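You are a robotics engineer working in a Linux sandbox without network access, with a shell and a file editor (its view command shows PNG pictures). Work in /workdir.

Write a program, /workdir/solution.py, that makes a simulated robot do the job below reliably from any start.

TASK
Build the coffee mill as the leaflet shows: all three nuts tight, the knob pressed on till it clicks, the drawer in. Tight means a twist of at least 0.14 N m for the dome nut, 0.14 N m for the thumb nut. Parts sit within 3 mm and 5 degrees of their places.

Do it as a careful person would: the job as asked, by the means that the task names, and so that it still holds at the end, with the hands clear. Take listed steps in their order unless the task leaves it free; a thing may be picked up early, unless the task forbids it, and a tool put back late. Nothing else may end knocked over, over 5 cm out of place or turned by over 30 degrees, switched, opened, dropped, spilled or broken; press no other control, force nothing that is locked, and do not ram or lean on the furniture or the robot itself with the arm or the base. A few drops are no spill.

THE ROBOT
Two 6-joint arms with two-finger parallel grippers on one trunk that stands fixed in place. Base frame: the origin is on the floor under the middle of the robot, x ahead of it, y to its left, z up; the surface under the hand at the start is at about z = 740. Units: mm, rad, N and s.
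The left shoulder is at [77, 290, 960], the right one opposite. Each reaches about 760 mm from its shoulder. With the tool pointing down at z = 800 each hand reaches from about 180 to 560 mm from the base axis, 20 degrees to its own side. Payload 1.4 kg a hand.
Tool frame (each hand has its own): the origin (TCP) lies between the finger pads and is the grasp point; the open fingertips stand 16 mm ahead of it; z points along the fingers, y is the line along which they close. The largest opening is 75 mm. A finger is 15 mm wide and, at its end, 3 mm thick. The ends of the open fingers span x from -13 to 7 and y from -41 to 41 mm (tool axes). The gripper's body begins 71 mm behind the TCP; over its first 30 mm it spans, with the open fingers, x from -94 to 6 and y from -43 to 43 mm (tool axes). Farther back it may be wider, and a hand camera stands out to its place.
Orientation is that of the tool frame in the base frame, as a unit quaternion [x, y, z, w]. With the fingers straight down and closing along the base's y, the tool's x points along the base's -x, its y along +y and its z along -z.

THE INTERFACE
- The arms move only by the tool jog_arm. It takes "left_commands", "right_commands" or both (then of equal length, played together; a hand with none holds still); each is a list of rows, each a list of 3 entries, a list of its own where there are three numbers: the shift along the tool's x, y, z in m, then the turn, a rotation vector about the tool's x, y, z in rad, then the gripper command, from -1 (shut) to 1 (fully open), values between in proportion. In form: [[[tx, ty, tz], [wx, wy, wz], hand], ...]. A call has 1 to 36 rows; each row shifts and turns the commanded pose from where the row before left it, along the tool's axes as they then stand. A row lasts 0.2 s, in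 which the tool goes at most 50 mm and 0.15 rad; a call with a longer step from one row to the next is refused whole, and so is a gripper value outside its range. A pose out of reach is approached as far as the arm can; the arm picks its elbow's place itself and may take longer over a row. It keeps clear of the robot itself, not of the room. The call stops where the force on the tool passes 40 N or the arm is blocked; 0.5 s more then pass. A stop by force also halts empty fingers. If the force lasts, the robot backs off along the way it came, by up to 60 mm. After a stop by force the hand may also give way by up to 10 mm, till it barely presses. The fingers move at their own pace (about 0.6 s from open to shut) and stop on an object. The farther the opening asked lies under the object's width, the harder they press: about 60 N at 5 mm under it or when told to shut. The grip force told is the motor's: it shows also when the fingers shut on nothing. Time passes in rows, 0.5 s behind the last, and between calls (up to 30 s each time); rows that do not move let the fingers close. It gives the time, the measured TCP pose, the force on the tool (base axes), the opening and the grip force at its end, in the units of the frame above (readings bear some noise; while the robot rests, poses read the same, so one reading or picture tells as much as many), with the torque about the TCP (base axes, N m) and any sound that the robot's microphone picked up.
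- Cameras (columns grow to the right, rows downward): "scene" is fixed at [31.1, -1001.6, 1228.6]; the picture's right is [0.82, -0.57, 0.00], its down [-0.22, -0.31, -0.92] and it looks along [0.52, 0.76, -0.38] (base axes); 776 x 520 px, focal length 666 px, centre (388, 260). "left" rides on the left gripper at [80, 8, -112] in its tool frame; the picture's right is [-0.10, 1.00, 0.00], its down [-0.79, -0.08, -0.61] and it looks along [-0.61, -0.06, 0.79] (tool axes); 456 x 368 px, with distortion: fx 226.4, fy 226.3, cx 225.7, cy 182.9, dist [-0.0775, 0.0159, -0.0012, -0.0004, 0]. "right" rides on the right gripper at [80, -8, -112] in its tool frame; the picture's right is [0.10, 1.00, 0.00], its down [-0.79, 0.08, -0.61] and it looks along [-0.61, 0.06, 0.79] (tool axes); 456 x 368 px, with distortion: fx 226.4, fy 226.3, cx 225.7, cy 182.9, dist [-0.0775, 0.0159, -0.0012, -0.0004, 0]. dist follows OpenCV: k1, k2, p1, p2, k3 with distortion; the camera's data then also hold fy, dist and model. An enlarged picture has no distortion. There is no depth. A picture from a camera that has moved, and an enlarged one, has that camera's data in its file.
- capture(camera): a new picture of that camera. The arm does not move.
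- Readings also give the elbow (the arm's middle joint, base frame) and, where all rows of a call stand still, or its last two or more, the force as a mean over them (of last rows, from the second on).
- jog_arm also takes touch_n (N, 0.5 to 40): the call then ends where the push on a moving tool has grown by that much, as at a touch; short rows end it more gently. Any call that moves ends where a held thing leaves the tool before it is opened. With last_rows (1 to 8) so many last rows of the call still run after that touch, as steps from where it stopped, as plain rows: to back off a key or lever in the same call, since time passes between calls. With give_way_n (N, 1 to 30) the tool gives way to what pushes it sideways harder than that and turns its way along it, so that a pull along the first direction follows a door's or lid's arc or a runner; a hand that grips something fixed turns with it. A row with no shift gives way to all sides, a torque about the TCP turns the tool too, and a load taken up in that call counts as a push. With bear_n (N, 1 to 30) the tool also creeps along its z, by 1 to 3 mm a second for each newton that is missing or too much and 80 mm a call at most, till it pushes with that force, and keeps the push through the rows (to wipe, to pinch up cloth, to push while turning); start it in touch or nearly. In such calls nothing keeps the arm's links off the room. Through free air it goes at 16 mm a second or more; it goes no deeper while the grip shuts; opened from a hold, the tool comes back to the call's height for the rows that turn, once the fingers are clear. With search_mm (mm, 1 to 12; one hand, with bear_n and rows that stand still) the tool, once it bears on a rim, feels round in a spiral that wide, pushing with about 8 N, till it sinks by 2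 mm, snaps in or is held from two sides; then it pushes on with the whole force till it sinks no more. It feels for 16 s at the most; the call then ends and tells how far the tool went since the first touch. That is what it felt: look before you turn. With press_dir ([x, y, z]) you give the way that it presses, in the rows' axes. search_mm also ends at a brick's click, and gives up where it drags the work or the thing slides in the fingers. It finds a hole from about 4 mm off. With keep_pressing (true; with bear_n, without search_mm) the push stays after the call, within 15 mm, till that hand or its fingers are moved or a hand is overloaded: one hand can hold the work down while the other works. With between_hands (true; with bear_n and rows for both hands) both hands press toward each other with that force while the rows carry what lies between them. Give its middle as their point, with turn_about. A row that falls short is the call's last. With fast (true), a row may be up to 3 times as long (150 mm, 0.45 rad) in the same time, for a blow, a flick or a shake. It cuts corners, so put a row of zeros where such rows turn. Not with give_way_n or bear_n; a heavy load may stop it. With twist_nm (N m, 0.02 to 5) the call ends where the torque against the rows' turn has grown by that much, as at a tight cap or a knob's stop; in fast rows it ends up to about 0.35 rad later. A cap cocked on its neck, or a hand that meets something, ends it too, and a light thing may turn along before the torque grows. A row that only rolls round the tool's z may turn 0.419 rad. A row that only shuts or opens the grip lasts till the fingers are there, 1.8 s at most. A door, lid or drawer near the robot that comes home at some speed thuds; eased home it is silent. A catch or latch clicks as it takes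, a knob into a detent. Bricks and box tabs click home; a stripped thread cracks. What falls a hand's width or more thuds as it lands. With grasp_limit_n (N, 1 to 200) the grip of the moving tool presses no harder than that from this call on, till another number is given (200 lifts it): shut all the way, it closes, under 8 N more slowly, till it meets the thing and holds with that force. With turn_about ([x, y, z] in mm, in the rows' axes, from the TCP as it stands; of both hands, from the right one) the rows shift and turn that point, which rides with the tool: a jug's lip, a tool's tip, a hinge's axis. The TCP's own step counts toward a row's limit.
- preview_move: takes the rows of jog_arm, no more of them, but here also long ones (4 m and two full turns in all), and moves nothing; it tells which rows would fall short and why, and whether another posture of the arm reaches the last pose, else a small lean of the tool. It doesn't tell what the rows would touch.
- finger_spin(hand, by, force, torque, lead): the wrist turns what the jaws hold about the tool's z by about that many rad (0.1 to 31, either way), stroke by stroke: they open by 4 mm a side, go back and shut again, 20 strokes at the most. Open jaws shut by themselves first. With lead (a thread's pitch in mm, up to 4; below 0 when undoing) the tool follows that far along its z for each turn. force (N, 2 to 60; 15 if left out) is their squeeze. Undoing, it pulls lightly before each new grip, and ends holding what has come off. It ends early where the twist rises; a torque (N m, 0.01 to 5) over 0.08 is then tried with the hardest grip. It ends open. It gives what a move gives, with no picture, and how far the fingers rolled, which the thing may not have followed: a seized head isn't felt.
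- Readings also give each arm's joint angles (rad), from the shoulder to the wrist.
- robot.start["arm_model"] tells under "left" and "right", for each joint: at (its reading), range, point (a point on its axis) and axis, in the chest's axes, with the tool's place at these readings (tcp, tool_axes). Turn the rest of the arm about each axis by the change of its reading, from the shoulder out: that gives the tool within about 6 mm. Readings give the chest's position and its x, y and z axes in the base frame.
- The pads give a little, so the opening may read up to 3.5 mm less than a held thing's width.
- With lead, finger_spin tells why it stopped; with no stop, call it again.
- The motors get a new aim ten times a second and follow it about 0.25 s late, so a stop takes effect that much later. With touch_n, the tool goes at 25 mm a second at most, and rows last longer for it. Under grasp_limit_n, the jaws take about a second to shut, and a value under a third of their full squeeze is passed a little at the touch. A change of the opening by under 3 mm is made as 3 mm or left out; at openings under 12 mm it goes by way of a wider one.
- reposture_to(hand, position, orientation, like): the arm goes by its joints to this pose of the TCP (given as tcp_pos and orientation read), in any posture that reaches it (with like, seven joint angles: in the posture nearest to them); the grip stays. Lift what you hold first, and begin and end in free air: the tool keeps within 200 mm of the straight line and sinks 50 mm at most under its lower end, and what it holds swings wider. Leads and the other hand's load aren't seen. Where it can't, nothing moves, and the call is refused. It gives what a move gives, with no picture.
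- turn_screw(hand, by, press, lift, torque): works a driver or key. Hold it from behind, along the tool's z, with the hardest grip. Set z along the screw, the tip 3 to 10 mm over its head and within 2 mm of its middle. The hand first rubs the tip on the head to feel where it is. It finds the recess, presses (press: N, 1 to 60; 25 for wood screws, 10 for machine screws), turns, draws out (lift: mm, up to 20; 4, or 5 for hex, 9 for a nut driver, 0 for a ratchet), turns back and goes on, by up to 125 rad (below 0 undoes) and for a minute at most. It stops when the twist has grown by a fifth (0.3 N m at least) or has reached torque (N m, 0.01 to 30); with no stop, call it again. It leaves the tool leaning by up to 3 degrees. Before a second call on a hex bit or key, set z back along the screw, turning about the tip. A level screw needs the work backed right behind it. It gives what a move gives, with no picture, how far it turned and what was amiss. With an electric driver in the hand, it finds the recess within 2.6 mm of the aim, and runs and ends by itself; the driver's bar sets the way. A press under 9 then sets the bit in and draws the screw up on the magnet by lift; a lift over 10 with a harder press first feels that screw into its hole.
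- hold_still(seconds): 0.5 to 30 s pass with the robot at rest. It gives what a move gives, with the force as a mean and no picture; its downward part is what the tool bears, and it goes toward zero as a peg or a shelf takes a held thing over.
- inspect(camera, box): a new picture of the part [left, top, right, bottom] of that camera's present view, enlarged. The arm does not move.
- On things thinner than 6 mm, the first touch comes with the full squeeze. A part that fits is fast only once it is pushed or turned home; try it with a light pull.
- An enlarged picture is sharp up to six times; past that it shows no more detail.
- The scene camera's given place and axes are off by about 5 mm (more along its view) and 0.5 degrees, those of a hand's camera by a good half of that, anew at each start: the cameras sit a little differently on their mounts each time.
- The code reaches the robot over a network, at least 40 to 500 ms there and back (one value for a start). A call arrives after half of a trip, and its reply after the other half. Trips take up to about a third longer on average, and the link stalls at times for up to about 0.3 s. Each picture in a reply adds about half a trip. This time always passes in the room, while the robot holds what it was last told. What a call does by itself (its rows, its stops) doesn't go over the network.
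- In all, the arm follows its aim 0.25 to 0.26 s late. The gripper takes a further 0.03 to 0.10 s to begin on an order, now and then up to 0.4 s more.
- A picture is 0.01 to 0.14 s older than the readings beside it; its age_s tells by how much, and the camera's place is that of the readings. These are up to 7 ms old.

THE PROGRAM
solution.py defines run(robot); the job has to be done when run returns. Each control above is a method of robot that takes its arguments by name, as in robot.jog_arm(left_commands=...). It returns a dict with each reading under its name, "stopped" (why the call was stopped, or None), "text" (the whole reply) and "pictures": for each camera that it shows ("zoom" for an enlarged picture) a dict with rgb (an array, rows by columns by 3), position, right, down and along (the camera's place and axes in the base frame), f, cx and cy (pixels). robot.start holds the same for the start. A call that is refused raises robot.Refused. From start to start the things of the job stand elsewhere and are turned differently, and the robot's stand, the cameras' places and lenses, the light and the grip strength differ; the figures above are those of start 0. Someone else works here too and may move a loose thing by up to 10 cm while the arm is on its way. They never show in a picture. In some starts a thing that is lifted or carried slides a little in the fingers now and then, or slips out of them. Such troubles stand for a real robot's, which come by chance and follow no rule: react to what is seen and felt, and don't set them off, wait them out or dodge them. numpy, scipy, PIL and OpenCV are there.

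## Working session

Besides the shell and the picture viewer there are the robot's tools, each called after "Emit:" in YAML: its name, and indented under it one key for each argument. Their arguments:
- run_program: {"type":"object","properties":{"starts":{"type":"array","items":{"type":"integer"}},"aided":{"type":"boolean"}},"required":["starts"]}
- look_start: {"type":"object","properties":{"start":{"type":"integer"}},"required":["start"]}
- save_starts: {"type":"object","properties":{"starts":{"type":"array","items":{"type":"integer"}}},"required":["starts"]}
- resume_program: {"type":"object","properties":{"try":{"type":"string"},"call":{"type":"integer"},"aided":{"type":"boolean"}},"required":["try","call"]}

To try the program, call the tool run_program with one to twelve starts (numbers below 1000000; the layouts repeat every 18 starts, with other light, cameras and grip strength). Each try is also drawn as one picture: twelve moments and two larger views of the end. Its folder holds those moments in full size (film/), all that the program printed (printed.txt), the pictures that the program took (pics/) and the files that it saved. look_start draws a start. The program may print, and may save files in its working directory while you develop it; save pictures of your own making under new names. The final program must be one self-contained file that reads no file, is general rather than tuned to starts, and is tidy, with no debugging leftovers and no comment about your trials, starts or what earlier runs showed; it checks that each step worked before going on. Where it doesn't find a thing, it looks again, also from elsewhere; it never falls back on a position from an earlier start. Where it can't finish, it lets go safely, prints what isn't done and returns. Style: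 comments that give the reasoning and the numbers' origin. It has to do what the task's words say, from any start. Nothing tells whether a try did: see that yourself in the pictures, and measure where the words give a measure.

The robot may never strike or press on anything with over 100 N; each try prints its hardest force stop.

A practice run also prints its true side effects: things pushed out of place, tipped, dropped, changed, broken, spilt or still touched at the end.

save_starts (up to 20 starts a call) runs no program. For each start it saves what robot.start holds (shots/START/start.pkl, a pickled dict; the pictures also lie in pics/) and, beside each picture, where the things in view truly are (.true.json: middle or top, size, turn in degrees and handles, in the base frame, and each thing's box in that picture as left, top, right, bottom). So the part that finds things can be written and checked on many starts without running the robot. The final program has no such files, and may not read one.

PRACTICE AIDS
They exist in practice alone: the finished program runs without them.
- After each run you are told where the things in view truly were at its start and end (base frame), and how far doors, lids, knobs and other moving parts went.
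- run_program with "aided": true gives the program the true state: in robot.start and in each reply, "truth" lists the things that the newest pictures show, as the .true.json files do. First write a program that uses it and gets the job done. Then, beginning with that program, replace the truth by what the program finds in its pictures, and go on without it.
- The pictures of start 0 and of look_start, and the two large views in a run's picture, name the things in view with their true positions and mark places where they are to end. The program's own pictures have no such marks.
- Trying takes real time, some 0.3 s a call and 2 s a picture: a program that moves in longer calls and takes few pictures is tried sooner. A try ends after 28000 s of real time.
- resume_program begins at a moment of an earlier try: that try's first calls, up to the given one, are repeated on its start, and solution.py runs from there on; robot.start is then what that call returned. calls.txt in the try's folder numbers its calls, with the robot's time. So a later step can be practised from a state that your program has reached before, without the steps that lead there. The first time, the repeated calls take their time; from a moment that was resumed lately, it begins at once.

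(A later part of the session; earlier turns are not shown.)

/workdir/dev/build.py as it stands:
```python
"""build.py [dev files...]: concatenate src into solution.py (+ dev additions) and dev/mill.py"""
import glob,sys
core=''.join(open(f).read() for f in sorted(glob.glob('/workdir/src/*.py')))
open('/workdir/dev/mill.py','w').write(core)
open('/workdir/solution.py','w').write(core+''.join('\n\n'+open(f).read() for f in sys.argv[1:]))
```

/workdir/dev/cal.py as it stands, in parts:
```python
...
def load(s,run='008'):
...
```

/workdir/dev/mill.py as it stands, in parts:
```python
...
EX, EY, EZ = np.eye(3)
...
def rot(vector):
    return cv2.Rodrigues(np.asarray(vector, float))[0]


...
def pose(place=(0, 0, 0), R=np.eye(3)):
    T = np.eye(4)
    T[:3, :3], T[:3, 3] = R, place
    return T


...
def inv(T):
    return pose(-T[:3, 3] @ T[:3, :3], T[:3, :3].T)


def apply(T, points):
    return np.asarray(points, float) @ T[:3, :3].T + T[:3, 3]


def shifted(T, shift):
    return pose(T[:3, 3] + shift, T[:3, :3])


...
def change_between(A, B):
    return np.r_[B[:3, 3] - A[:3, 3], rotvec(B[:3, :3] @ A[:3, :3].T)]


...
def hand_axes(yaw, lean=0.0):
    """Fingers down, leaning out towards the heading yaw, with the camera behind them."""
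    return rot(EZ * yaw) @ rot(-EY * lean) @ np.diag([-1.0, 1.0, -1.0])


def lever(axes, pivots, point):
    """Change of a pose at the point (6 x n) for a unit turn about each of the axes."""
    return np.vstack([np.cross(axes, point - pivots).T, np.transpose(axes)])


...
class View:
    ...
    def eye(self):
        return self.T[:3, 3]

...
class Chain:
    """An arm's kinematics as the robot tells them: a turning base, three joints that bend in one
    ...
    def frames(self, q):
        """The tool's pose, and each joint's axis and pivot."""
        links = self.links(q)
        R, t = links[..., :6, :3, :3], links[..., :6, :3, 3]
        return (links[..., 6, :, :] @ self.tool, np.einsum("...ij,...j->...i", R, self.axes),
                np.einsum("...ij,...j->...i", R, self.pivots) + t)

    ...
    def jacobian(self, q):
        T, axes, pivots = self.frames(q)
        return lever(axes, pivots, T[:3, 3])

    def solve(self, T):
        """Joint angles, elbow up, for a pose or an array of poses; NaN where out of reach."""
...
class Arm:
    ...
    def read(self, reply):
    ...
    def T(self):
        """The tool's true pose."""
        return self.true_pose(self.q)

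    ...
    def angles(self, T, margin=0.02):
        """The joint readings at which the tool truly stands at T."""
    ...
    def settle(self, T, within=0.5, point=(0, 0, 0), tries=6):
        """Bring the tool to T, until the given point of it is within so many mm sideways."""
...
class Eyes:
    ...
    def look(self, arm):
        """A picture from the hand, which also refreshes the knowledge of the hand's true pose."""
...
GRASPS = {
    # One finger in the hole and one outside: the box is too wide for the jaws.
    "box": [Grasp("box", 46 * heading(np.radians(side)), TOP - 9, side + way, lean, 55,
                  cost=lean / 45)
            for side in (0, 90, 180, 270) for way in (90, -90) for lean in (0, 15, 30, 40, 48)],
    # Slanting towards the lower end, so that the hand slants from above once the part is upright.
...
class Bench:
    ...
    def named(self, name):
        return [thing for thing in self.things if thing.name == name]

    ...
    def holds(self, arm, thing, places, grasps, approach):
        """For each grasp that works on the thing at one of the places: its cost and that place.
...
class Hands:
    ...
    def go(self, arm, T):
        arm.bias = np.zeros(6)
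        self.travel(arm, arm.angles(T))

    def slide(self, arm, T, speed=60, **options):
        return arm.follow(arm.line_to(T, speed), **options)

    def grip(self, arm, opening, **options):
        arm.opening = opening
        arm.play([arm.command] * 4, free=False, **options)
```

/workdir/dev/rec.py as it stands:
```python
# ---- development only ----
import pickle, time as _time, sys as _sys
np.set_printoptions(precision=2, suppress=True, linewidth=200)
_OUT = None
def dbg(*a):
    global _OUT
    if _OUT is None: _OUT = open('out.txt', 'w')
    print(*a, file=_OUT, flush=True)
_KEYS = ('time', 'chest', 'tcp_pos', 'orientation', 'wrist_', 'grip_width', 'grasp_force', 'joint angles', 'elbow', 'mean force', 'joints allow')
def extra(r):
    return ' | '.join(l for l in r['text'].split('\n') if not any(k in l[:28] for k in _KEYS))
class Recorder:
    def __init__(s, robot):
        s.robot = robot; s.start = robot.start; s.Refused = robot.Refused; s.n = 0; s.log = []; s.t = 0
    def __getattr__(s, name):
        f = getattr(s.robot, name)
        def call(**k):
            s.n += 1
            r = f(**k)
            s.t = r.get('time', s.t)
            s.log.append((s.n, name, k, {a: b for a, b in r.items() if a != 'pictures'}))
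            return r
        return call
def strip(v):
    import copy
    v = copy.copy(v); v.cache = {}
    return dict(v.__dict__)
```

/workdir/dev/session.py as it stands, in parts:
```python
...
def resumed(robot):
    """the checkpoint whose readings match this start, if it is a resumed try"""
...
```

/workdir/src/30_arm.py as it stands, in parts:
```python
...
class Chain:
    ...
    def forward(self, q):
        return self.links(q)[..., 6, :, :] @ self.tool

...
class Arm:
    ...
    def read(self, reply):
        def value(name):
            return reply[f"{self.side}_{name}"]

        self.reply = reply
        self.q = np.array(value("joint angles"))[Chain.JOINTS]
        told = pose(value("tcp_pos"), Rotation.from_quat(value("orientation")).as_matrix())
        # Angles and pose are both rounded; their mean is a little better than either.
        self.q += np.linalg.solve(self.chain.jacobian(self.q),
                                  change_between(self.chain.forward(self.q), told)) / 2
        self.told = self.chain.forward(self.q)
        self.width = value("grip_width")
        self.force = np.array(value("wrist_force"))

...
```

View /workdir/v/a.png

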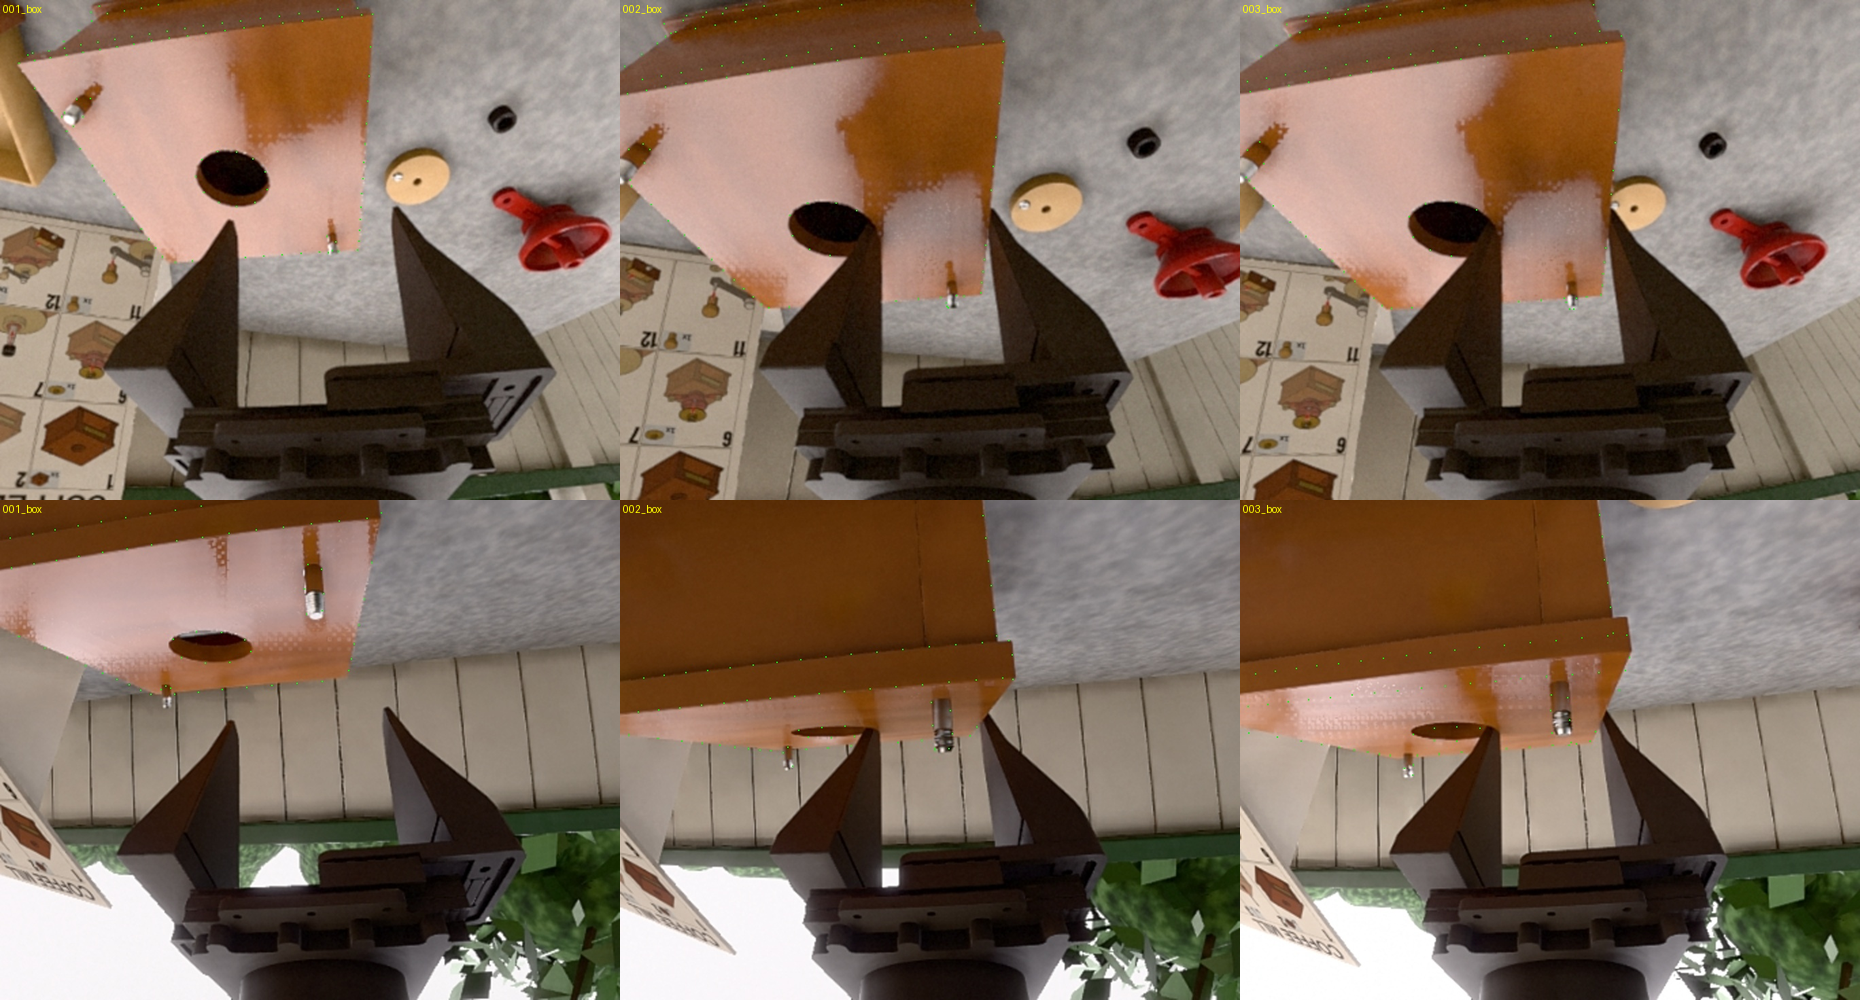

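```bash
cd /workdir
cat > /tmp/stiff.py <<'E'
import sys; sys.path.insert(0,'/workdir/dev')
from cat import *
for run,s in (('010',7),('010',15)):
    log=pickle.load(open(f'/workdir/runs/{run}_start{s}/log.pkl','rb')); st=pickle.load(open(f'/workdir/shots/{s}/start.pkl','rb'))
    side='left'; c=Chain(st,side); T=pose(st[side+'_tcp_pos'],Rotation.from_quat(st[side+'_orientation']).as_matrix())
    for n,name,k,r in log:
        if name!='jog_arm' or side+'_commands' not in k: continue
        for t,w,g in k[side+'_commands']: T=T@pose(np.array(t)*1000,rot(w))
        q=np.array(r[side+'_joint angles'])[Chain.JOINTS]; qc=c.solve(T); J=c.jacobian(q); J[:3]/=1000
        F=r.get(side+'_mean force',r[side+'_wrist_force'])
        tau=J.T@np.r_[F,r[side+'_wrist_torque']]
        print(n,np.round((qc-q)*1000).astype(int),np.round(tau,2),'mean' if side+'_mean force' in r else '', r['stopped'] and 'STOP')
    print([r['text'][-420:] for n,name,k,r in log if r['stopped']])
E
python /tmp/stiff.py
```

```text
1 [ -9  15 -10   1  -4  -7] [ 0.04  0.09  0.57  0.38 -0.03  0.03]  None
12 [ 3 -5  2  2  2  8] [ 0.01 -0.06  0.18  0.24  0.03 -0.03]  None
16 [-1  6 -8 -7 -7  2] [ 0.03  0.42  0.81  0.61  0.09 -0.07]  None
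18 [ 2  2  4 -9  8 -6] [-0.28  0.26  0.69  0.67  0.    0.08]  None
20 [  0 -25   9   8   0   8] [-0.02 -0.13 -0.49 -0.51  0.02  0.  ]  None
22 [ 1 -6  2  4 -4  4] [-0.08 -0.03  0.11  0.11  0.08 -0.04]  None
24 [ -8  -7  10   2   9 -13] [ 0.07 -0.24 -0.35 -0.06  0.    0.01]  None
26 [ -4   0 -11   0  -3   9] [ 0.14  0.63  0.9   0.42  0.1  -0.14]  None
28 [ -7 -11   8   6 -11  -9] [ 0.02 -0.25 -0.46 -0.24  0.    0.06]  None
46 [-3  8 -5 -9  5  0] [-0.05  0.43  0.88  0.85  0.02 -0.13]  None
48 [ -4   6   5 -17   7   0] [ 0.23 -0.18  0.23  0.43 -0.09 -0.05]  None
49 [-4 -5  4 -4  8  7] [ 0.01 -0.01 -0.3  -0.35 -0.03  0.08]  None
50 [-4 -5  3 -1  5  4] [-0.14  0.24  0.6   0.55 -0.01 -0.04]  None
51 [-4 10  8 -7 -1  2] [ 0.12 -0.44 -0.2   0.04 -0.06  0.  ]  None
52 [ -4  12   4 -10  -4   3] [ 0.15 -0.54 -0.32  0.09  0.13  0.01] mean None
54 [ -1   1 -13  18  -9  11] [ 0.08  0.94  0.93  0.4   0.08 -0.13]  None
55 [  2 -15 -25  14  -8   5] [ 0.24  2.31  1.17 -0.13  0.05  0.01]  None
56 [  1 -19 -33   2  -9   2] [-0.1   2.61  1.83  0.47  0.25 -0.15]  None
57 [  0 -24 -38 -16 -13   2] [ 0.06  3.55  2.5   0.74  0.26 -0.12]  None
58 [  0 -28 -33 -18 -12   3] [-0.13  3.09  1.73  0.11  0.33 -0.02]  None
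59 [ -2 -31 -43 -14 -15   3] [ 0.06  3.01  1.89  0.36  0.28 -0.04]  None
62 [  5 -43   5  23  -3 -26] [-0.12  1.29 -0.14 -0.91 -0.04  0.27]  None
63 [  11   69   59 -115   11    6] [ 0.03  0.15  0.53  0.25 -0.26 -0.02]  STOP
64 [  10   69   60 -119   11    6] [-0.12  0.2   0.5   0.35  0.04 -0.01] mean None
65 [  12   23   99 -129   12    8] [-0.4   0.46  0.65  0.34  0.15 -0.03]  None
["int angles: [-1.311, 0.098, 0.0, 1.607, 1.398, 1.566, -0.007]\nright_elbow: [72.0, -344.0, 1223.0]\nleft joints allow a turn about the tool's z of: [2.269, -1.92]\nchest position: [0.1, -0.2, 959.9]\nchest axes: [[1.0, 0.0, 0.0], [0.0, 1.0, 0.0], [0.0, 0.0, 1.0]]\nstopped in row 7 (left hand): the force on the tool changed by as much as was asked; the commanded pose now lies on the row's line, as far along as the tool got"]
1 [-4 -6 -1 -5 -5  7] [-0.09 -0.1  -0.22 -0.1   0.11 -0.05]  None
12 [ 9 -2 -2  5  3  8] [-0.21  0.16 -0.16 -0.31  0.15 -0.03]  None
16 [ 6  9 -7 -5 -7  8] [-0.16  0.37  0.63  0.44  0.14 -0.09]  None
18 [ 5 13 -5  8  8 -6] [-0.02 -0.25 -0.13  0.03 -0.01  0.02]  None
20 [  4 -17  -4   2  -5   9] [-0.09 -0.25 -0.91 -0.89  0.01 -0.01]  None
22 [  1  -2   2   3 -10  -2] [ 0.14 -0.14 -0.23 -0.1  -0.11  0.06]  None
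24 [-3 -1  6  1 11 -7] [-0.02 -0.07 -0.07  0.01 -0.04  0.02]  None
26 [ -2  11 -14  -3  -5   9] [ 0.2  -0.04  0.38  0.4  -0.05 -0.06]  None
28 [ 2 -7  6  3 -9 -2] [-0.08 -0.13 -0.23 -0.1   0.09  0.01]  None
46 [  1  15 -10 -10   9   1] [-0.51  0.29  0.65  0.56  0.17 -0.09]  None
48 [  3  19   1 -15  12  -3] [ 0.02  0.19  0.19  0.12 -0.01 -0.02]  None
49 [  4  20 -11  -2  11  -2] [0.02 0.17 0.53 0.42 0.03 0.01]  None
50 [  4  17   5 -10   8  -1] [-0.18  0.03 -0.21 -0.17  0.01  0.  ]  None
51 [  4  17   3 -10  10  -1] [-0.13 -0.8  -0.64 -0.23 -0.07  0.03] mean None
53 [ 5 -5 -8 17 12 -2] [-0.7   0.36  0.34  0.1  -0.02  0.16]  None
54 [  4 -14 -19  23   9  -5] [-0.41  1.83  0.98  0.21  0.1   0.11]  None
55 [  2 -23 -23  17   4  -9] [ 0.47  2.37  1.35  0.3  -0.13  0.16]  None
56 [  1 -30 -33  26   6 -10] [ 0.2   2.1   0.86 -0.   -0.08  0.28]  None
57 [  0 -37 -35   2   8 -13] [ 0.15  3.08  1.24 -0.05 -0.05  0.13]  None
58 [  1 -41 -46  -1  10 -12] [ 0.39  3.22  1.81  0.43 -0.09  0.12]  None
61 [ -7 -15   2  56 -11 -53] [ 0.36 -0.27 -1.33 -0.86  0.    0.44]  None
62 [   0  103   35 -127    6   -2] [ 0.21 -1.72 -0.45 -0.06 -0.07 -0.1 ]  STOP
63 [   0  103   35 -127    6   -2] [ 0.05 -0.4  -0.18 -0.05 -0.02 -0.03] mean None
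64 [  -1   48   78 -133    8   -2] [-0.11  0.67  0.26  0.    0.09 -0.01]  None
["s: [-1.304, 0.093, 0.0, 1.606, 1.405, 1.574, -0.002]\nright_elbow: [72.0, -343.1, 1223.0]\nleft joints allow a turn about the tool's z of: [1.745, -2.269]\nchest position: [-0.4, -0.1, 960.0]\nchest axes: [[1.0, 0.0, 0.0002], [0.0, 1.0, 0.0], [-0.0002, 0.0, 1.0]]\nstopped in row 7 (left hand): the force on the tool changed by as much as was asked; the commanded pose now lies on the row's line, as far along as the tool got"]
```

```bash
cd /workdir; cat > dev/e5.py <<'E'
def raw(arm, cmds, **o):
    rows = arm.rows(cmds); arm.read(arm.robot.jog_arm(**{arm.side + '_commands': rows}, **o)); arm.command = np.array(cmds[-1])
def run(robot):
    robot = Recorder(robot); job, label = resumed(robot); arm = job.left
    try:
        T = pose((370, 150, 935), hand_axes(-0.45, 0)); job.go(arm, T); arm.settle(T, 1)
        for j, step, n in ((3, .002, 14), (4, .002, 14), (1, .003, 14), (2, .003, 12), (0, .001, 12)):
            q0 = arm.q.copy(); c0 = arm.command.copy(); out = []
            for k in list(range(1, n + 1)) + list(range(n // 2, -n - 1, -1)):
                c = c0.copy(); c[j] += k * step; raw(arm, [c]); out.append(f'{k * step * 1000:.0f}:{(arm.q - q0)[j] * 1000:.1f}')
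            dbg('joint', j, 'c0-q0', round((c0 - q0)[j] * 1000, 1), ' '.join(out), 'others', (arm.q - q0) * 1000)
            c = arm.command.copy(); c[j] = arm.q[j]; raw(arm, [c])
        box = job.bench.named('box')[0]
        opts = [(c + g.cost, a, g) for a in job.arms for g, (c, _) in job.bench.holds(a, box, box.T[None], GRASPS['box'], 40 * EZ).items()]
        c, arm, g = min(opts, key=lambda e: e[0]); arm.opening = g.opening; tool = box.T @ g.T
        job.go(arm, shifted(tool, 40 * EZ)); job.eyes.look(arm)
        def strokes(tag):
            base = arm.angles(shifted(tool, 75 * EZ))
            for sg in (1, -1, 1, -1):
                c = base + sg * 0.05 * np.array([1, 1, -1, 1, 1, 1]); raw(arm, list(np.linspace(arm.command, c, 6)[1:]) + [c, c])
                J = arm.chain.jacobian(arm.q); com = apply(arm.T @ inv(g.T), (0, 0, 48)); _, axes, piv = arm.chain.frames(arm.q)
                dbg(tag, sg, (arm.command - arm.q) * 1000, 'tau/N', lever(axes, piv, com)[2] / -1000, arm.reply[arm.side + '_mean force'])
        strokes('free')
        job.slide(arm, shifted(tool, 15 * EZ)); arm.settle(shifted(tool, 15 * EZ), 1.5); job.slide(arm, tool, 25); arm.settle(tool, 1.5); job.grip(arm, 0)
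        raw(arm, list(np.linspace(arm.command, arm.angles(shifted(tool, 75 * EZ)), 8)[1:]))
        strokes('load')
        raw(arm, list(np.linspace(arm.command, arm.angles(shifted(tool, 5 * EZ)), 12)[1:])); job.grip(arm, 75)
    finally:
        pickle.dump(robot.log, open('log.pkl', 'wb'))
E
python dev/build.py dev/rec.py dev/session.py dev/e5.py; ls runs/010_start7
```

```text
calls.txt
ck_0045_surveyed.pkl
film
film.png
log.pkl
out.txt
pics
printed.txt
snaps
solution.py
```

Emit:
resume_program:
  try: "010_start7"
  call: 45

```text
start 7: the program ran to its end; ended at 242 s after 193 calls; force stops 0; side effects: cm box is still touched; picture: runs/011_start7/film.png
truly, at the start (base frame, mm): mill box middle [542.0, 114.0, 792.0], turned -156.0 degrees; burr spindle middle [321.0, 416.0, 749.0], turned 124.0 degrees; ring burr middle [317.0, 269.0, 756.0], turned 11.0 degrees; mill hopper middle [566.0, 450.0, 771.0], turned 81.0 degrees; hopper lid middle [363.0, 526.0, 748.0], turned 166.0 degrees; spacer sleeve middle [488.0, 302.0, 746.0], turned 36.0 degrees; grind setting ring middle [374.0, -39.0, 744.0], turned 65.0 degrees; mill crank middle [412.0, -155.0, 752.0], turned 141.0 degrees; grounds drawer middle [569.0, -87.0, 760.0], turned -93.0 degrees; thumb nut middle [382.0, 119.0, 746.0], turned 59.0 degrees; thumb nut middle [337.0, 132.0, 746.0], turned 69.0 degrees; dome nut middle [302.0, -209.0, 749.0], turned 65.0 degrees; crank knob middle [389.0, -268.0, 753.0], turned 171.0 degrees
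truly, at the end (base frame, mm): mill box middle [531.0, 129.0, 792.0], turned -157.0 degrees; burr spindle middle [321.0, 416.0, 749.0], turned 124.0 degrees; ring burr middle [317.0, 269.0, 756.0], turned 11.0 degrees; mill hopper middle [566.0, 450.0, 771.0], turned 81.0 degrees; hopper lid middle [363.0, 526.0, 748.0], turned 166.0 degrees; spacer sleeve middle [488.0, 302.0, 746.0], turned 36.0 degrees; grind setting ring middle [374.0, -39.0, 744.0], turned 65.0 degrees; mill crank middle [412.0, -155.0, 752.0], turned 141.0 degrees; grounds drawer middle [569.0, -87.0, 760.0], turned -93.0 degrees; thumb nut middle [382.0, 119.0, 746.0], turned 59.0 degrees; thumb nut middle [337.0, 132.0, 746.0], turned 69.0 degrees; leaflet middle [821.0, -154.0, 873.0], turned -88.0 degrees
```

```bash
cd /workdir; cat runs/011_start7/out.txt | cut -c1-600
```

```text
resumed from /workdir/runs/010_start7/ck_0045_surveyed.pkl
joint 3 c0-q0 -4.1 2:2.3 4:2.4 6:2.4 8:2.4 10:1.2 12:3.3 14:3.5 16:2.4 18:2.6 20:4.7 22:4.6 24:4.6 26:13.2 28:13.2 14:12.2 12:12.5 10:11.0 8:11.2 6:11.2 4:8.8 2:9.1 0:9.1 -2:9.2 -4:9.2 -6:9.4 -8:4.5 -10:3.6 -12:3.9 -14:-2.2 -16:-2.3 -18:-2.1 -20:-2.0 -22:-14.1 -24:-14.0 -26:-14.0 -28:-13.0 others [ -1.34   1.46  -6.25 -12.98  -0.21   2.19]
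joint 4 c0-q0 -3.3 2:0.0 4:0.0 6:0.8 8:2.0 10:2.0 12:2.0 14:2.0 16:2.0 18:2.0 20:2.0 22:13.6 24:13.8 26:14.1 28:14.1 14:12.8 12:12.8 10:12.8 8:12.8 6:10.6 4:10.6 2:10.6 0:10.6 -2:10.6 -4:8.9 -6:8.8 -8:0.1 -10:-0.5 -12:-0.5 -14:-0.5 -16:-0.5 -18:-0.7 -20:-8.1 -22:-9.1 -24:-9.1 -26:-9.1 -28:-16.7 others [ -2.2    1.46  -2.26   1.79 -16.69  -0.02]
joint 1 c0-q0 4.1 3:1.0 6:-0.8 9:-0.8 12:1.2 15:1.3 18:1.4 21:1.6 24:2.2 27:3.3 30:10.8 33:14.3 36:14.5 39:21.1 42:22.2 21:21.4 18:20.5 15:20.6 12:20.5 9:19.4 6:20.2 3:19.8 0:19.6 -3:18.3 -6:18.3 -9:18.2 -12:17.8 -15:17.7 -18:12.1 -21:10.9 -24:11.8 -27:10.4 -30:9.2 -33:3.9 -36:-5.8 -39:-6.1 -42:-13.3 others [  1.57 -13.31   4.05  -4.41   1.37   1.11]
joint 2 c0-q0 3.2 3:0.8 6:0.8 9:0.7 12:0.9 15:2.5 18:3.8 21:4.2 24:5.3 27:5.9 30:9.3 33:17.7 36:18.6 18:17.4 15:18.8 12:16.6 9:16.4 6:16.0 3:14.7 0:7.3 -3:7.8 -6:7.8 -9:-3.8 -12:-5.1 -15:-5.7 -18:-5.9 -21:-8.1 -24:-7.7 -27:-9.0 -30:-10.1 -33:-22.3 -36:-22.8 others [  0.42   1.24 -22.8    1.84   0.    -0.11]
joint 0 c0-q0 1.4 1:0.0 2:0.9 3:0.9 4:2.0 5:2.4 6:2.3 7:2.4 8:2.6 9:2.6 10:2.4 11:4.2 12:4.3 6:4.3 5:4.3 4:4.2 3:4.2 2:4.2 1:3.7 0:2.5 -1:1.6 -2:1.6 -3:0.2 -4:-0.1 -5:-1.3 -6:-1.3 -7:-1.4 -8:-1.5 -9:-1.7 -10:-1.9 -11:-3.8 -12:-4.9 others [-4.92  0.04 -4.54 -0.03 -0.56  0.62]
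free 1 [ 9.45  9.39 12.5   5.92  9.98  7.89] tau/N [ 0.    0.5   0.27  0.03  0.04 -0.01] [-4.31, 1.71, -0.84]
free -1 [ -4.58 -48.37  40.54 -22.72  -9.93 -16.02] tau/N [ 0.    0.5   0.28  0.03  0.06 -0.01] [4.56, -1.44, 0.75]
free 1 [ 5.76 15.29 -3.02 10.79  6.46 14.26] tau/N [ 0.    0.5   0.27  0.02  0.04 -0.01] [-4.75, 1.8, -1.31]
free -1 [ -5.28 -35.47  15.38  -7.59 -15.66 -17.66] tau/N [ 0.    0.5   0.28  0.03  0.06 -0.01] [5.29, -1.78, 0.61]
load 1 [  4.63 -17.09 -36.22   0.01 -14.21  13.13] tau/N [ 0.    0.48  0.25  0.    0.03 -0.  ] [-5.8, 2.27, -7.71]
load -1 [ -4.52 -83.78  -3.27 -24.98 -46.05  -7.27] tau/N [ 0.    0.48  0.26  0.01  0.05 -0.  ] [5.95, -1.46, -5.94]
load 1 [  5.32  -8.91 -50.65   8.33  -9.42  22.48] tau/N [ 0.    0.48  0.25  0.    0.04 -0.  ] [-5.93, 1.91, -7.49]
load -1 [ -6.45 -80.4   -8.11 -20.32 -45.53  -6.12] tau/N [ 0.    0.48  0.26  0.01  0.05 -0.  ] [6.56, -1.67, -5.89]
```

```bash
cd /workdir; python - <<'E'
s=open('src/30_arm.py').read()
a=s.index("        # Angles and pose are both rounded;"); b=s.index("        self.told = self.chain.forward(self.q)")
s=s[:a]+'''        # Angles and pose are both rounded, so weigh each by its last digit.
        scale = np.array([1 / 0.15] * 3 + [1 / 0.002] * 3)
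        self.q += np.linalg.lstsq(
            np.vstack([self.chain.jacobian(self.q) * scale[:, None], np.eye(6) / 0.001]),
            np.r_[change_between(self.chain.forward(self.q), told) * scale, np.zeros(6)], rcond=None)[0]
'''+s[b:]
open('src/30_arm.py','w').write(s)
E
cat > dev/e5.py <<'E'
def raw(arm, cmds, **o):
    rows = arm.rows(cmds); arm.read(arm.robot.jog_arm(**{arm.side + '_commands': rows}, **o)); arm.command = np.array(cmds[-1])
def run(robot):
    robot = Recorder(robot); job, label = resumed(robot); arm = job.left
    try:
        T = pose((370, 150, 935), hand_axes(-0.45, 0)); job.go(arm, T); arm.settle(T, 1)
        for j in (3, 2, 4):
            off = arm.command - arm.q; off[j] = 0
            for rep in range(3):
                for sg in (1, -1):
                    out = []; moves = 0
                    for h in range(14, 44, 2):
                        q0 = arm.q.copy(); rest = arm.command.copy(); rest[j] = q0[j]; c = rest.copy(); c[j] += sg * h / 1000
                        raw(arm, [c, rest]); d = (arm.q - q0)[j] * 1000 * sg; out.append(f'{h}:{d:.1f}'); moves += d
                        if moves > 30: break
                    dbg('joint', j, sg, ' '.join(out))
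        # degaussing towards a goal
        rng = np.random.default_rng(0)
        for rep in range(12):
            goal = arm.q + np.array([1, 0, 0, 1, 1, 0]) * rng.normal(0, .005, 6); rest = arm.command.copy(); rest[[0, 3, 4]] = goal[[0, 3, 4]]
            amp = np.array([.012, 0, 0, .045, .045, 0]); n = 14
            raw(arm, [rest + amp * (1 - 0.75 * k / n) * (-1) ** k for k in range(n)] + [rest])
            dbg('degauss', (arm.q - goal) * 1000)
    finally:
        pickle.dump(robot.log, open('log.pkl', 'wb'))
E
python dev/build.py dev/rec.py dev/session.py dev/e5.py
```

```text
(no output)
```

Emit:
resume_program:
  try: "010_start7"
  call: 45

```text
start 7: the program ran to its end; ended at 325 s after 224 calls; force stops 0; side effects: none; picture: runs/012_start7/film.png
truly, at the start (base frame, mm): mill box middle [542.0, 114.0, 792.0], turned -156.0 degrees; burr spindle middle [321.0, 416.0, 749.0], turned 124.0 degrees; ring burr middle [317.0, 269.0, 756.0], turned 11.0 degrees; mill hopper middle [566.0, 450.0, 771.0], turned 81.0 degrees; hopper lid middle [363.0, 526.0, 748.0], turned 166.0 degrees; spacer sleeve middle [488.0, 302.0, 746.0], turned 36.0 degrees; grind setting ring middle [374.0, -39.0, 744.0], turned 65.0 degrees; mill crank middle [412.0, -155.0, 752.0], turned 141.0 degrees; grounds drawer middle [569.0, -87.0, 760.0], turned -93.0 degrees; thumb nut middle [382.0, 119.0, 746.0], turned 59.0 degrees; thumb nut middle [337.0, 132.0, 746.0], turned 69.0 degrees; dome nut middle [302.0, -209.0, 749.0], turned 65.0 degrees; crank knob middle [389.0, -268.0, 753.0], turned 171.0 degrees
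truly, at the end (base frame, mm): mill box middle [542.0, 114.0, 792.0], turned -156.0 degrees; burr spindle middle [321.0, 416.0, 749.0], turned 124.0 degrees; ring burr middle [317.0, 269.0, 756.0], turned 11.0 degrees; mill hopper middle [566.0, 450.0, 771.0], turned 81.0 degrees; hopper lid middle [363.0, 526.0, 748.0], turned 166.0 degrees; spacer sleeve middle [488.0, 302.0, 746.0], turned 36.0 degrees; grind setting ring middle [374.0, -39.0, 744.0], turned 65.0 degrees; mill crank middle [412.0, -155.0, 752.0], turned 141.0 degrees; grounds drawer middle [569.0, -87.0, 760.0], turned -93.0 degrees; thumb nut middle [382.0, 119.0, 746.0], turned 59.0 degrees; thumb nut middle [337.0, 132.0, 746.0], turned 69.0 degrees; dome nut middle [302.0, -209.0, 749.0], turned 65.0 degrees; crank knob middle [389.0, -268.0, 753.0], turned 171.0 degrees
```

```bash
cd /workdir; cat runs/012_start7/out.txt | cut -c1-600
```

```text
resumed from /workdir/runs/010_start7/ck_0045_surveyed.pkl
joint 3 1 14:-0.3 16:-0.1 18:0.2 20:-0.3 22:0.8 24:1.1 26:0.3 28:3.3 30:4.1 32:7.8 34:5.5 36:4.8 38:5.5
joint 3 -1 14:0.3 16:0.6 18:3.0 20:1.5 22:4.0 24:4.5 26:3.6 28:4.4 30:7.2 32:7.6
joint 3 1 14:-0.1 16:1.2 18:-0.5 20:-0.3 22:0.1 24:0.2 26:-0.2 28:1.2 30:-0.6 32:3.0 34:3.7 36:5.1 38:10.0 40:9.5
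joint 3 -1 14:2.0 16:-0.5 18:0.8 20:1.2 22:1.3 24:2.4 26:7.3 28:6.8 30:8.8
joint 3 1 14:0.4 16:0.1 18:-0.4 20:-0.1 22:0.1 24:-0.1 26:0.1 28:0.2 30:-0.4 32:1.5 34:-0.0 36:-0.8 38:1.1 40:0.3 42:1.2
joint 3 -1 14:3.5 16:3.0 18:5.4 20:6.8 22:10.9 24:8.7
joint 2 1 14:-0.4 16:0.1 18:-0.2 20:0.2 22:8.9 24:6.2 26:11.1 28:13.7
joint 2 -1 14:-0.2 16:-1.5 18:-0.8 20:0.7 22:0.1 24:-0.1 26:-0.6 28:1.0 30:0.0 32:0.2 34:-0.7 36:0.7 38:-1.2 40:1.0 42:-1.0
joint 2 1 14:1.9 16:1.3 18:2.9 20:2.3 22:6.9 24:4.7 26:8.8 28:4.5
joint 2 -1 14:-0.8 16:1.2 18:-0.4 20:-0.9 22:-0.1 24:-0.5 26:-1.1 28:-0.0 30:0.8 32:-1.0 34:0.1 36:-1.1 38:-0.8 40:-0.0 42:-1.7
joint 2 1 14:5.3 16:1.4 18:-0.1 20:2.1 22:6.8 24:10.1 26:13.2
joint 2 -1 14:-1.8 16:-1.8 18:-4.1 20:-0.7 22:0.4 24:-0.7 26:0.8 28:-0.7 30:0.5 32:-0.2 34:-0.1 36:-1.5 38:1.3 40:-1.4 42:1.5
joint 4 1 14:1.7 16:0.4 18:3.2 20:2.4 22:3.4 24:3.2 26:3.6 28:3.3 30:5.0 32:7.0
joint 4 -1 14:-0.0 16:-0.1 18:0.5 20:-0.4 22:-0.0 24:0.6 26:-0.3 28:0.6 30:2.5 32:3.9 34:2.5 36:3.8 38:6.0 40:6.7 42:6.1
joint 4 1 14:-0.5 16:0.1 18:0.1 20:1.3 22:0.1 24:6.7 26:6.6 28:6.1 30:6.7 32:6.6
joint 4 -1 14:1.1 16:-1.4 18:0.4 20:-0.2 22:1.6 24:1.6 26:3.8 28:2.8 30:2.5 32:3.3 34:2.0 36:4.7 38:4.9 40:7.3
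joint 4 1 14:0.1 16:-0.1 18:0.1 20:1.2 22:3.0 24:4.0 26:5.5 28:5.2 30:6.1 32:6.1
joint 4 -1 14:-0.2 16:-0.0 18:-0.2 20:-0.1 22:1.8 24:1.9 26:1.7 28:1.8 30:2.3 32:3.8 34:4.8 36:3.7 38:6.0 40:7.3
degauss [-2.27  0.54 -0.16 -9.97  3.01 -0.27]
degauss [-4.11 -0.64 -0.06 -7.19  3.36  0.37]
degauss [ 2.27  1.15 -1.5  -9.38  3.19  1.79]
degauss [ -0.58   0.1    1.21 -10.91   3.15  -1.59]
degauss [ -4.01   0.1   -0.05 -11.46   4.4   -0.1 ]
degauss [ 1.24  0.1  -0.17 -9.98  3.27  1.7 ]
degauss [  0.92   0.82  -0.9  -10.03   2.48  -1.72]
degauss [ -2.94  -0.77   1.11 -12.44   3.89   1.32]
degauss [ -5.45  -1.1    1.85 -14.73   2.79  -1.43]
degauss [-0.21  1.23 -2.01 -6.17  3.81  1.5 ]
degauss [ -0.76  -0.51   0.69 -12.17   3.94  -1.63]
degauss [-4.49  0.68  0.18 -8.54  2.9   1.6 ]
```

```bash
cd /workdir; cat > /tmp/stiff.py <<'E'
import sys; sys.path.insert(0,'/workdir/dev')
from cat import *
def track(logs,s,side):
    st=pickle.load(open(f'/workdir/shots/{s}/start.pkl','rb'))
    c=Chain(st,side); T=pose(st[side+'_tcp_pos'],Rotation.from_quat(st[side+'_orientation']).as_matrix()); out=[]
    qp=np.array(st[side+'_joint angles'])[Chain.JOINTS]
    for n,name,k,r in logs:
        if name!='jog_arm' or side+'_commands' not in k: continue
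        cs=[]
        for t,w,g in k[side+'_commands']: T=T@pose(np.array(t)*1000,rot(w)); cs.append(c.solve(T))
        q=np.array(r[side+'_joint angles'])[Chain.JOINTS]
        out.append((n,np.array(cs),q,qp,r)); qp=q
    return c,out
if __name__=='__main__':
  l0=[e for e in pickle.load(open('/workdir/runs/010_start7/log.pkl','rb')) if e[0]<=45]
  c,out=track(l0+pickle.load(open('/workdir/runs/011_start7/log.pkl','rb')),7,'left')
  for n,cs,q,qp,r in out:
    if n<50 or n>172: 
        d=np.sign(q-qp); pk=np.where(d>0,cs[-3:].max(0),cs[-3:].min(0))
        print(n,q.round(2),'moved',np.round((q-qp)*1000).astype(int),'peak lag',np.round((pk-q)*1000).astype(int))
E
python /tmp/stiff.py
```

```text
1 [-1.3   0.08  1.61  1.4   1.57  0.  ] moved [-1506   -64   -17    12   -10  -200] peak lag [-12   1 -23   6  -8 -18]
12 [-0.82  0.06  1.7   1.45  1.56  0.19] moved [480 -12  96  49  -9 185] peak lag [  6 -19  15  12   2  18]
16 [-0.6   0.66  1.1   1.25  1.46  0.6 ] moved [ 218  593 -602 -197 -103  413] peak lag [  3  21 -21 -16 -16  15]
18 [-0.    0.75  0.95  1.25  1.7  -0.5 ] moved [  595    91  -149    -3   236 -1104] peak lag [  6  14  -8 -10  17 -20]
20 [0.45 0.72 1.   1.24 1.57 0.2 ] moved [ 454  -32   54  -11 -128  703] peak lag [  4 -37  21   8  -9  22]
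22 [0.9  0.24 1.6  1.42 1.4  0.41] moved [ 452 -474  592  176 -167  211] peak lag [  5 -22  14  14 -13  18]
24 [ 0.3   0.    1.74  1.46  1.7  -0.59] moved [ -599  -243   143    42   296 -1003] peak lag [-12 -23  22  10  18 -27]
26 [0.1  0.41 1.41 1.35 1.57 1.39] moved [-206  408 -333 -108 -122 1984] peak lag [ -8  16 -23  -7 -13  23]
28 [-1.3   0.1   1.6   1.4   1.57  0.  ] moved [-1401  -309   192    49    -1 -1391] peak lag [-12 -27  20  13 -13 -23]
46 [ 0.41  0.53  1.34  1.35  1.5  -0.02] moved [1712  433 -260  -44  -76  -19] peak lag [  4  17 -18 -10  -8  12]
47 [ 0.41  0.53  1.34  1.36  1.5  -0.02] moved [-2  2 -2  2  0  0] peak lag [ 2  0 -4 -3  1 15]
48 [ 0.41  0.53  1.34  1.36  1.5  -0.02] moved [ 2 -2  0  0  0  0] peak lag [ 0  2 -4 -1  1 15]
49 [ 0.41  0.53  1.34  1.36  1.5  -0.02] moved [0 0 0 0 0 0] peak lag [ 0  2 -4  1  1 15]
173 [ 0.41  0.52  1.35  1.34  1.48 -0.01] moved [-2  0  0  0 -2  0] peak lag [ 2 -6 -7  0  3 10]
174 [ 0.41  0.52  1.35  1.34  1.48 -0.01] moved [0 0 0 0 0 0] peak lag [  2  -6 -10   0   4  10]
175 [ 0.41  0.52  1.35  1.34  1.48 -0.01] moved [ 0  0 -2  0  0  0] peak lag [  2  -6 -11   0   4  10]
176 [ 0.41  0.52  1.34  1.34  1.48 -0.01] moved [ 0  2 -8  2  0  0] peak lag [ 2 -8 -6 -2  4 10]
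177 [ 0.41  0.52  1.34  1.34  1.48 -0.01] moved [ 0 -2  0 -2  0  0] peak lag [ 2 -6 -9  0  4 10]
178 [ 0.41  0.52  1.34  1.34  1.48 -0.01] moved [0 0 0 0 0 0] peak lag [  2  -6 -12   0   4  10]
179 [ 0.41  0.52  1.33  1.34  1.48 -0.01] moved [  0   0 -11   2   0   0] peak lag [ 2 -6 -4 -2  4 10]
180 [ 0.41  0.52  1.33  1.34  1.48 -0.01] moved [ 0  2 -2  0  0  0] peak lag [ 2 -8 -5 -2  4 10]
181 [ 0.41  0.52  1.33  1.34  1.48 -0.01] moved [0 0 0 0 0 0] peak lag [ 2 -8 -8 -2  4 10]
182 [ 0.41  0.52  1.32  1.34  1.48 -0.01] moved [ 0  0 -1  0  0  0] peak lag [  2  -8 -10  -2   4  10]
183 [ 0.41  0.52  1.32  1.34  1.48 -0.01] moved [ 2 -2  0 -2  0  0] peak lag [  0  -6 -13   0   4  10]
184 [ 0.41  0.52  1.33  1.34  1.48 -0.01] moved [-2  0  1  0  0  0] peak lag [  2  -6 -17   0   4  10]
185 [ 0.41  0.52  1.32  1.34  1.48 -0.01] moved [ 0  0 -1  0  0  0] peak lag [  2  -6 -19   0   4  10]
186 [ 0.41  0.52  1.32  1.34  1.48 -0.01] moved [ 0  0 -2  0  0  0] peak lag [  2  -6 -20   0   4  10]
187 [ 0.41  0.52  1.31  1.34  1.48 -0.01] moved [  0   2 -14   2   0   0] peak lag [ 2 -8 -9 -2  4 10]
188 [ 0.41  0.52  1.31  1.34  1.48 -0.01] moved [0 0 0 0 0 0] peak lag [  2  -8 -12  -2   4  10]
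189 [ 0.41  0.52  1.31  1.34  1.48 -0.01] moved [ 2 -2  2 -2  0  0] peak lag [ 0 -6 -4  0  4 10]
190 [ 0.41  0.52  1.31  1.34  1.48 -0.01] moved [0 0 0 0 0 0] peak lag [ 1 -6 -4  0  4 10]
191 [ 0.41  0.52  1.31  1.34  1.48 -0.01] moved [0 0 0 0 0 0] peak lag [ 2 -6 -4  0  4 10]
192 [ 0.41  0.52  1.31  1.34  1.48 -0.01] moved [0 0 0 0 0 0] peak lag [ 3 -6 -4  0  4 10]
193 [ 0.41  0.52  1.31  1.34  1.48 -0.01] moved [ 2  0 -2  0  0  0] peak lag [ 2 -5 -2  0  4 10]
194 [ 0.41  0.52  1.31  1.34  1.48 -0.01] moved [0 0 0 0 0 0] peak lag [ 3 -5 -2  0  4 10]
195 [ 0.41  0.52  1.31  1.34  1.48 -0.01] moved [0 0 0 0 0 0] peak lag [ 4 -5 -2  0  4 10]
196 [ 0.41  0.52  1.31  1.34  1.48 -0.01] moved [0 0 0 0 0 0] peak lag [ 5 -5 -2  0  4 10]
197 [ 0.41  0.52  1.31  1.34  1.48 -0.01] moved [0 0 0 0 0 0] peak lag [ 6 -5 -2  0  4 10]
198 [ 0.41  0.52  1.31  1.34  1.48 -0.01] moved [0 0 0 0 0 0] peak lag [ 7 -5 -2  0  4 10]
199 [ 0.41  0.52  1.31  1.34  1.48 -0.01] moved [0 0 0 0 0 0] peak lag [ 8 -5 -2  0  4 10]
200 [ 0.41  0.52  1.31  1.34  1.48 -0.01] moved [2 0 0 0 0 0] peak lag [ 7 -5 -2  0  4 10]
201 [ 0.41  0.52  1.31  1.34  1.48 -0.01] moved [0 0 0 0 0 0] peak lag [ 8 -5 -2  0  4 10]
202 [ 0.41  0.52  1.31  1.34  1.48 -0.01] moved [0 0 0 0 0 0] peak lag [ 2 -5 -2  0  4 10]
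203 [ 0.41  0.52  1.31  1.34  1.48 -0.01] moved [0 0 0 0 0 0] peak lag [ 1 -5 -2  0  4 10]
204 [ 0.41  0.52  1.31  1.34  1.48 -0.01] moved [0 0 0 0 0 0] peak lag [ 0 -5 -2  0  4 10]
205 [ 0.41  0.52  1.31  1.34  1.48 -0.01] moved [ 0  0 -2  0  0  0] peak lag [-1 -6  0  0  4 10]
206 [ 0.41  0.52  1.31  1.34  1.48 -0.01] moved [0 0 0 0 0 0] peak lag [-2 -6  0  0  4 10]
207 [ 0.41  0.52  1.31  1.34  1.48 -0.01] moved [0 0 0 0 0 0] peak lag [-3 -6  0  0  4 10]
208 [ 0.41  0.52  1.31  1.34  1.48 -0.01] moved [-2  0  2  0  0  0] peak lag [-2 -6 -2  0  4 10]
209 [ 0.41  0.52  1.31  1.34  1.48 -0.01] moved [ 0  0 -2  0  0  0] peak lag [-3 -6  0  0  4 10]
210 [ 0.41  0.52  1.31  1.34  1.48 -0.01] moved [0 0 0 0 0 0] peak lag [-4 -6  0  0  4 10]
211 [ 0.41  0.52  1.31  1.34  1.48 -0.01] moved [-2  0  0  0  0  0] peak lag [-3 -6  0  0  4 10]
212 [ 0.41  0.52  1.31  1.34  1.48 -0.01] moved [0 0 0 0 0 0] peak lag [-4 -6  0  0  4 10]
213 [ 0.41  0.52  1.31  1.34  1.48 -0.01] moved [-2  0  0  2  0  0] peak lag [-3 -6  0 -2  4 10]
214 [ 0.41  0.52  1.31  1.34  1.48 -0.01] moved [0 2 0 0 0 0] peak lag [-4 -8  0 -2  4 10]
215 [ 0.41  0.52  1.31  1.34  1.48 -0.01] moved [0 0 0 0 0 0] peak lag [-5 -8  0 -2  4 10]
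216 [ 0.41  0.52  1.31  1.34  1.48 -0.01] moved [ 0  0 -1  0  0  0] peak lag [-6 -8  1 -2  4 10]
217 [ 0.41  0.52  1.31  1.34  1.48 -0.01] moved [ 0 -2  1 -2  0  2] peak lag [-7 -6  0  0  4  8]
218 [ 0.41  0.52  1.31  1.34  1.48 -0.01] moved [ 0  2 -1  0  0  0] peak lag [-8 -8  2  0  4  8]
219 [ 0.41  0.52  1.31  1.34  1.48 -0.01] moved [-1 -2  0  0  0  0] peak lag [-8 -6  2  0  4  8]
220 [ 0.4   0.52  1.31  1.34  1.48 -0.01] moved [-2  0  0  0  0  0] peak lag [-7 -6  2  0  4  8]
221 [ 0.41  0.52  1.31  1.34  1.48 -0.01] moved [2 0 0 0 0 0] peak lag [-3 -6  1  0  4  8]
222 [0.26 0.93 0.88 1.21 1.67 0.71] moved [-143  408 -426 -132  190  721] peak lag [ -6  30 -35  -8  16  24]
224 [0.31 1.02 0.6  1.42 1.71 0.74] moved [  43   89 -285  214   35   35] peak lag [ 9 18 -9 13 13 14]
225 [0.22 0.98 0.67 1.35 1.63 0.67] moved [-85 -43  75 -73 -80 -76] peak lag [ -6 -45  29 -21  -7 -10]
226 [0.31 1.01 0.61 1.42 1.71 0.74] moved [ 89  36 -56  66  83  70] peak lag [  5  25 -28  20  10  20]
227 [0.22 0.96 0.69 1.34 1.63 0.67] moved [-89 -47  77 -78 -78 -68] peak lag [ -6 -34   8  -9 -12 -12]
228 [0.26 0.97 0.92 1.13 1.67 0.71] moved [  40    2  229 -206   35   42] peak lag [  8  18  17 -17  16  14]
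229 [0.27 0.96 0.93 1.13 1.66 0.7 ] moved [  7  -5   9  -7  -2 -14] peak lag [  8 -25  19 -16   3 -16]
230 [0.27 0.97 0.97 1.08 1.67 0.7 ] moved [  0   8  38 -46   2   0] peak lag [  3  20  23 -21  12   5]
231 [0.27 0.97 0.96 1.08 1.67 0.7 ] moved [ 0  2 -2  4  5  0] peak lag [  3   2  12 -18   4   5]
232 [0.27 1.02 0.72 1.36 1.69 0.7 ] moved [   0   47 -246  279   14    0] peak lag [  4 -46 -52   6 -11   4]
233 [0.32 1.04 0.65 1.43 1.73 0.74] moved [ 47  26 -73  66  45  39] peak lag [  7 -22 -31  -9  -7  15]
234 [0.22 1.01 0.72 1.35 1.66 0.66] moved [-91 -34  70 -76 -68 -79] peak lag [ -2 -90   2 -35 -39  -6]
235 [0.32 1.03 0.66 1.42 1.73 0.73] moved [ 91  24 -53  66  63  70] peak lag [  7 -12 -48   1  -2  24]
236 [0.23 1.01 0.71 1.35 1.66 0.66] moved [-89 -24  51 -66 -64 -72] peak lag [ -4 -90   4 -35 -38  -4]
237 [0.26 0.98 0.94 1.16 1.67 0.67] moved [  28  -34  223 -196   12   12] peak lag [ 17 -21  25 -75   0  32]
238 [0.26 0.98 0.95 1.11 1.68 0.68] moved [  7   0  11 -43   3  14] peak lag [ 10 -14  14 -32  -3  18]
```

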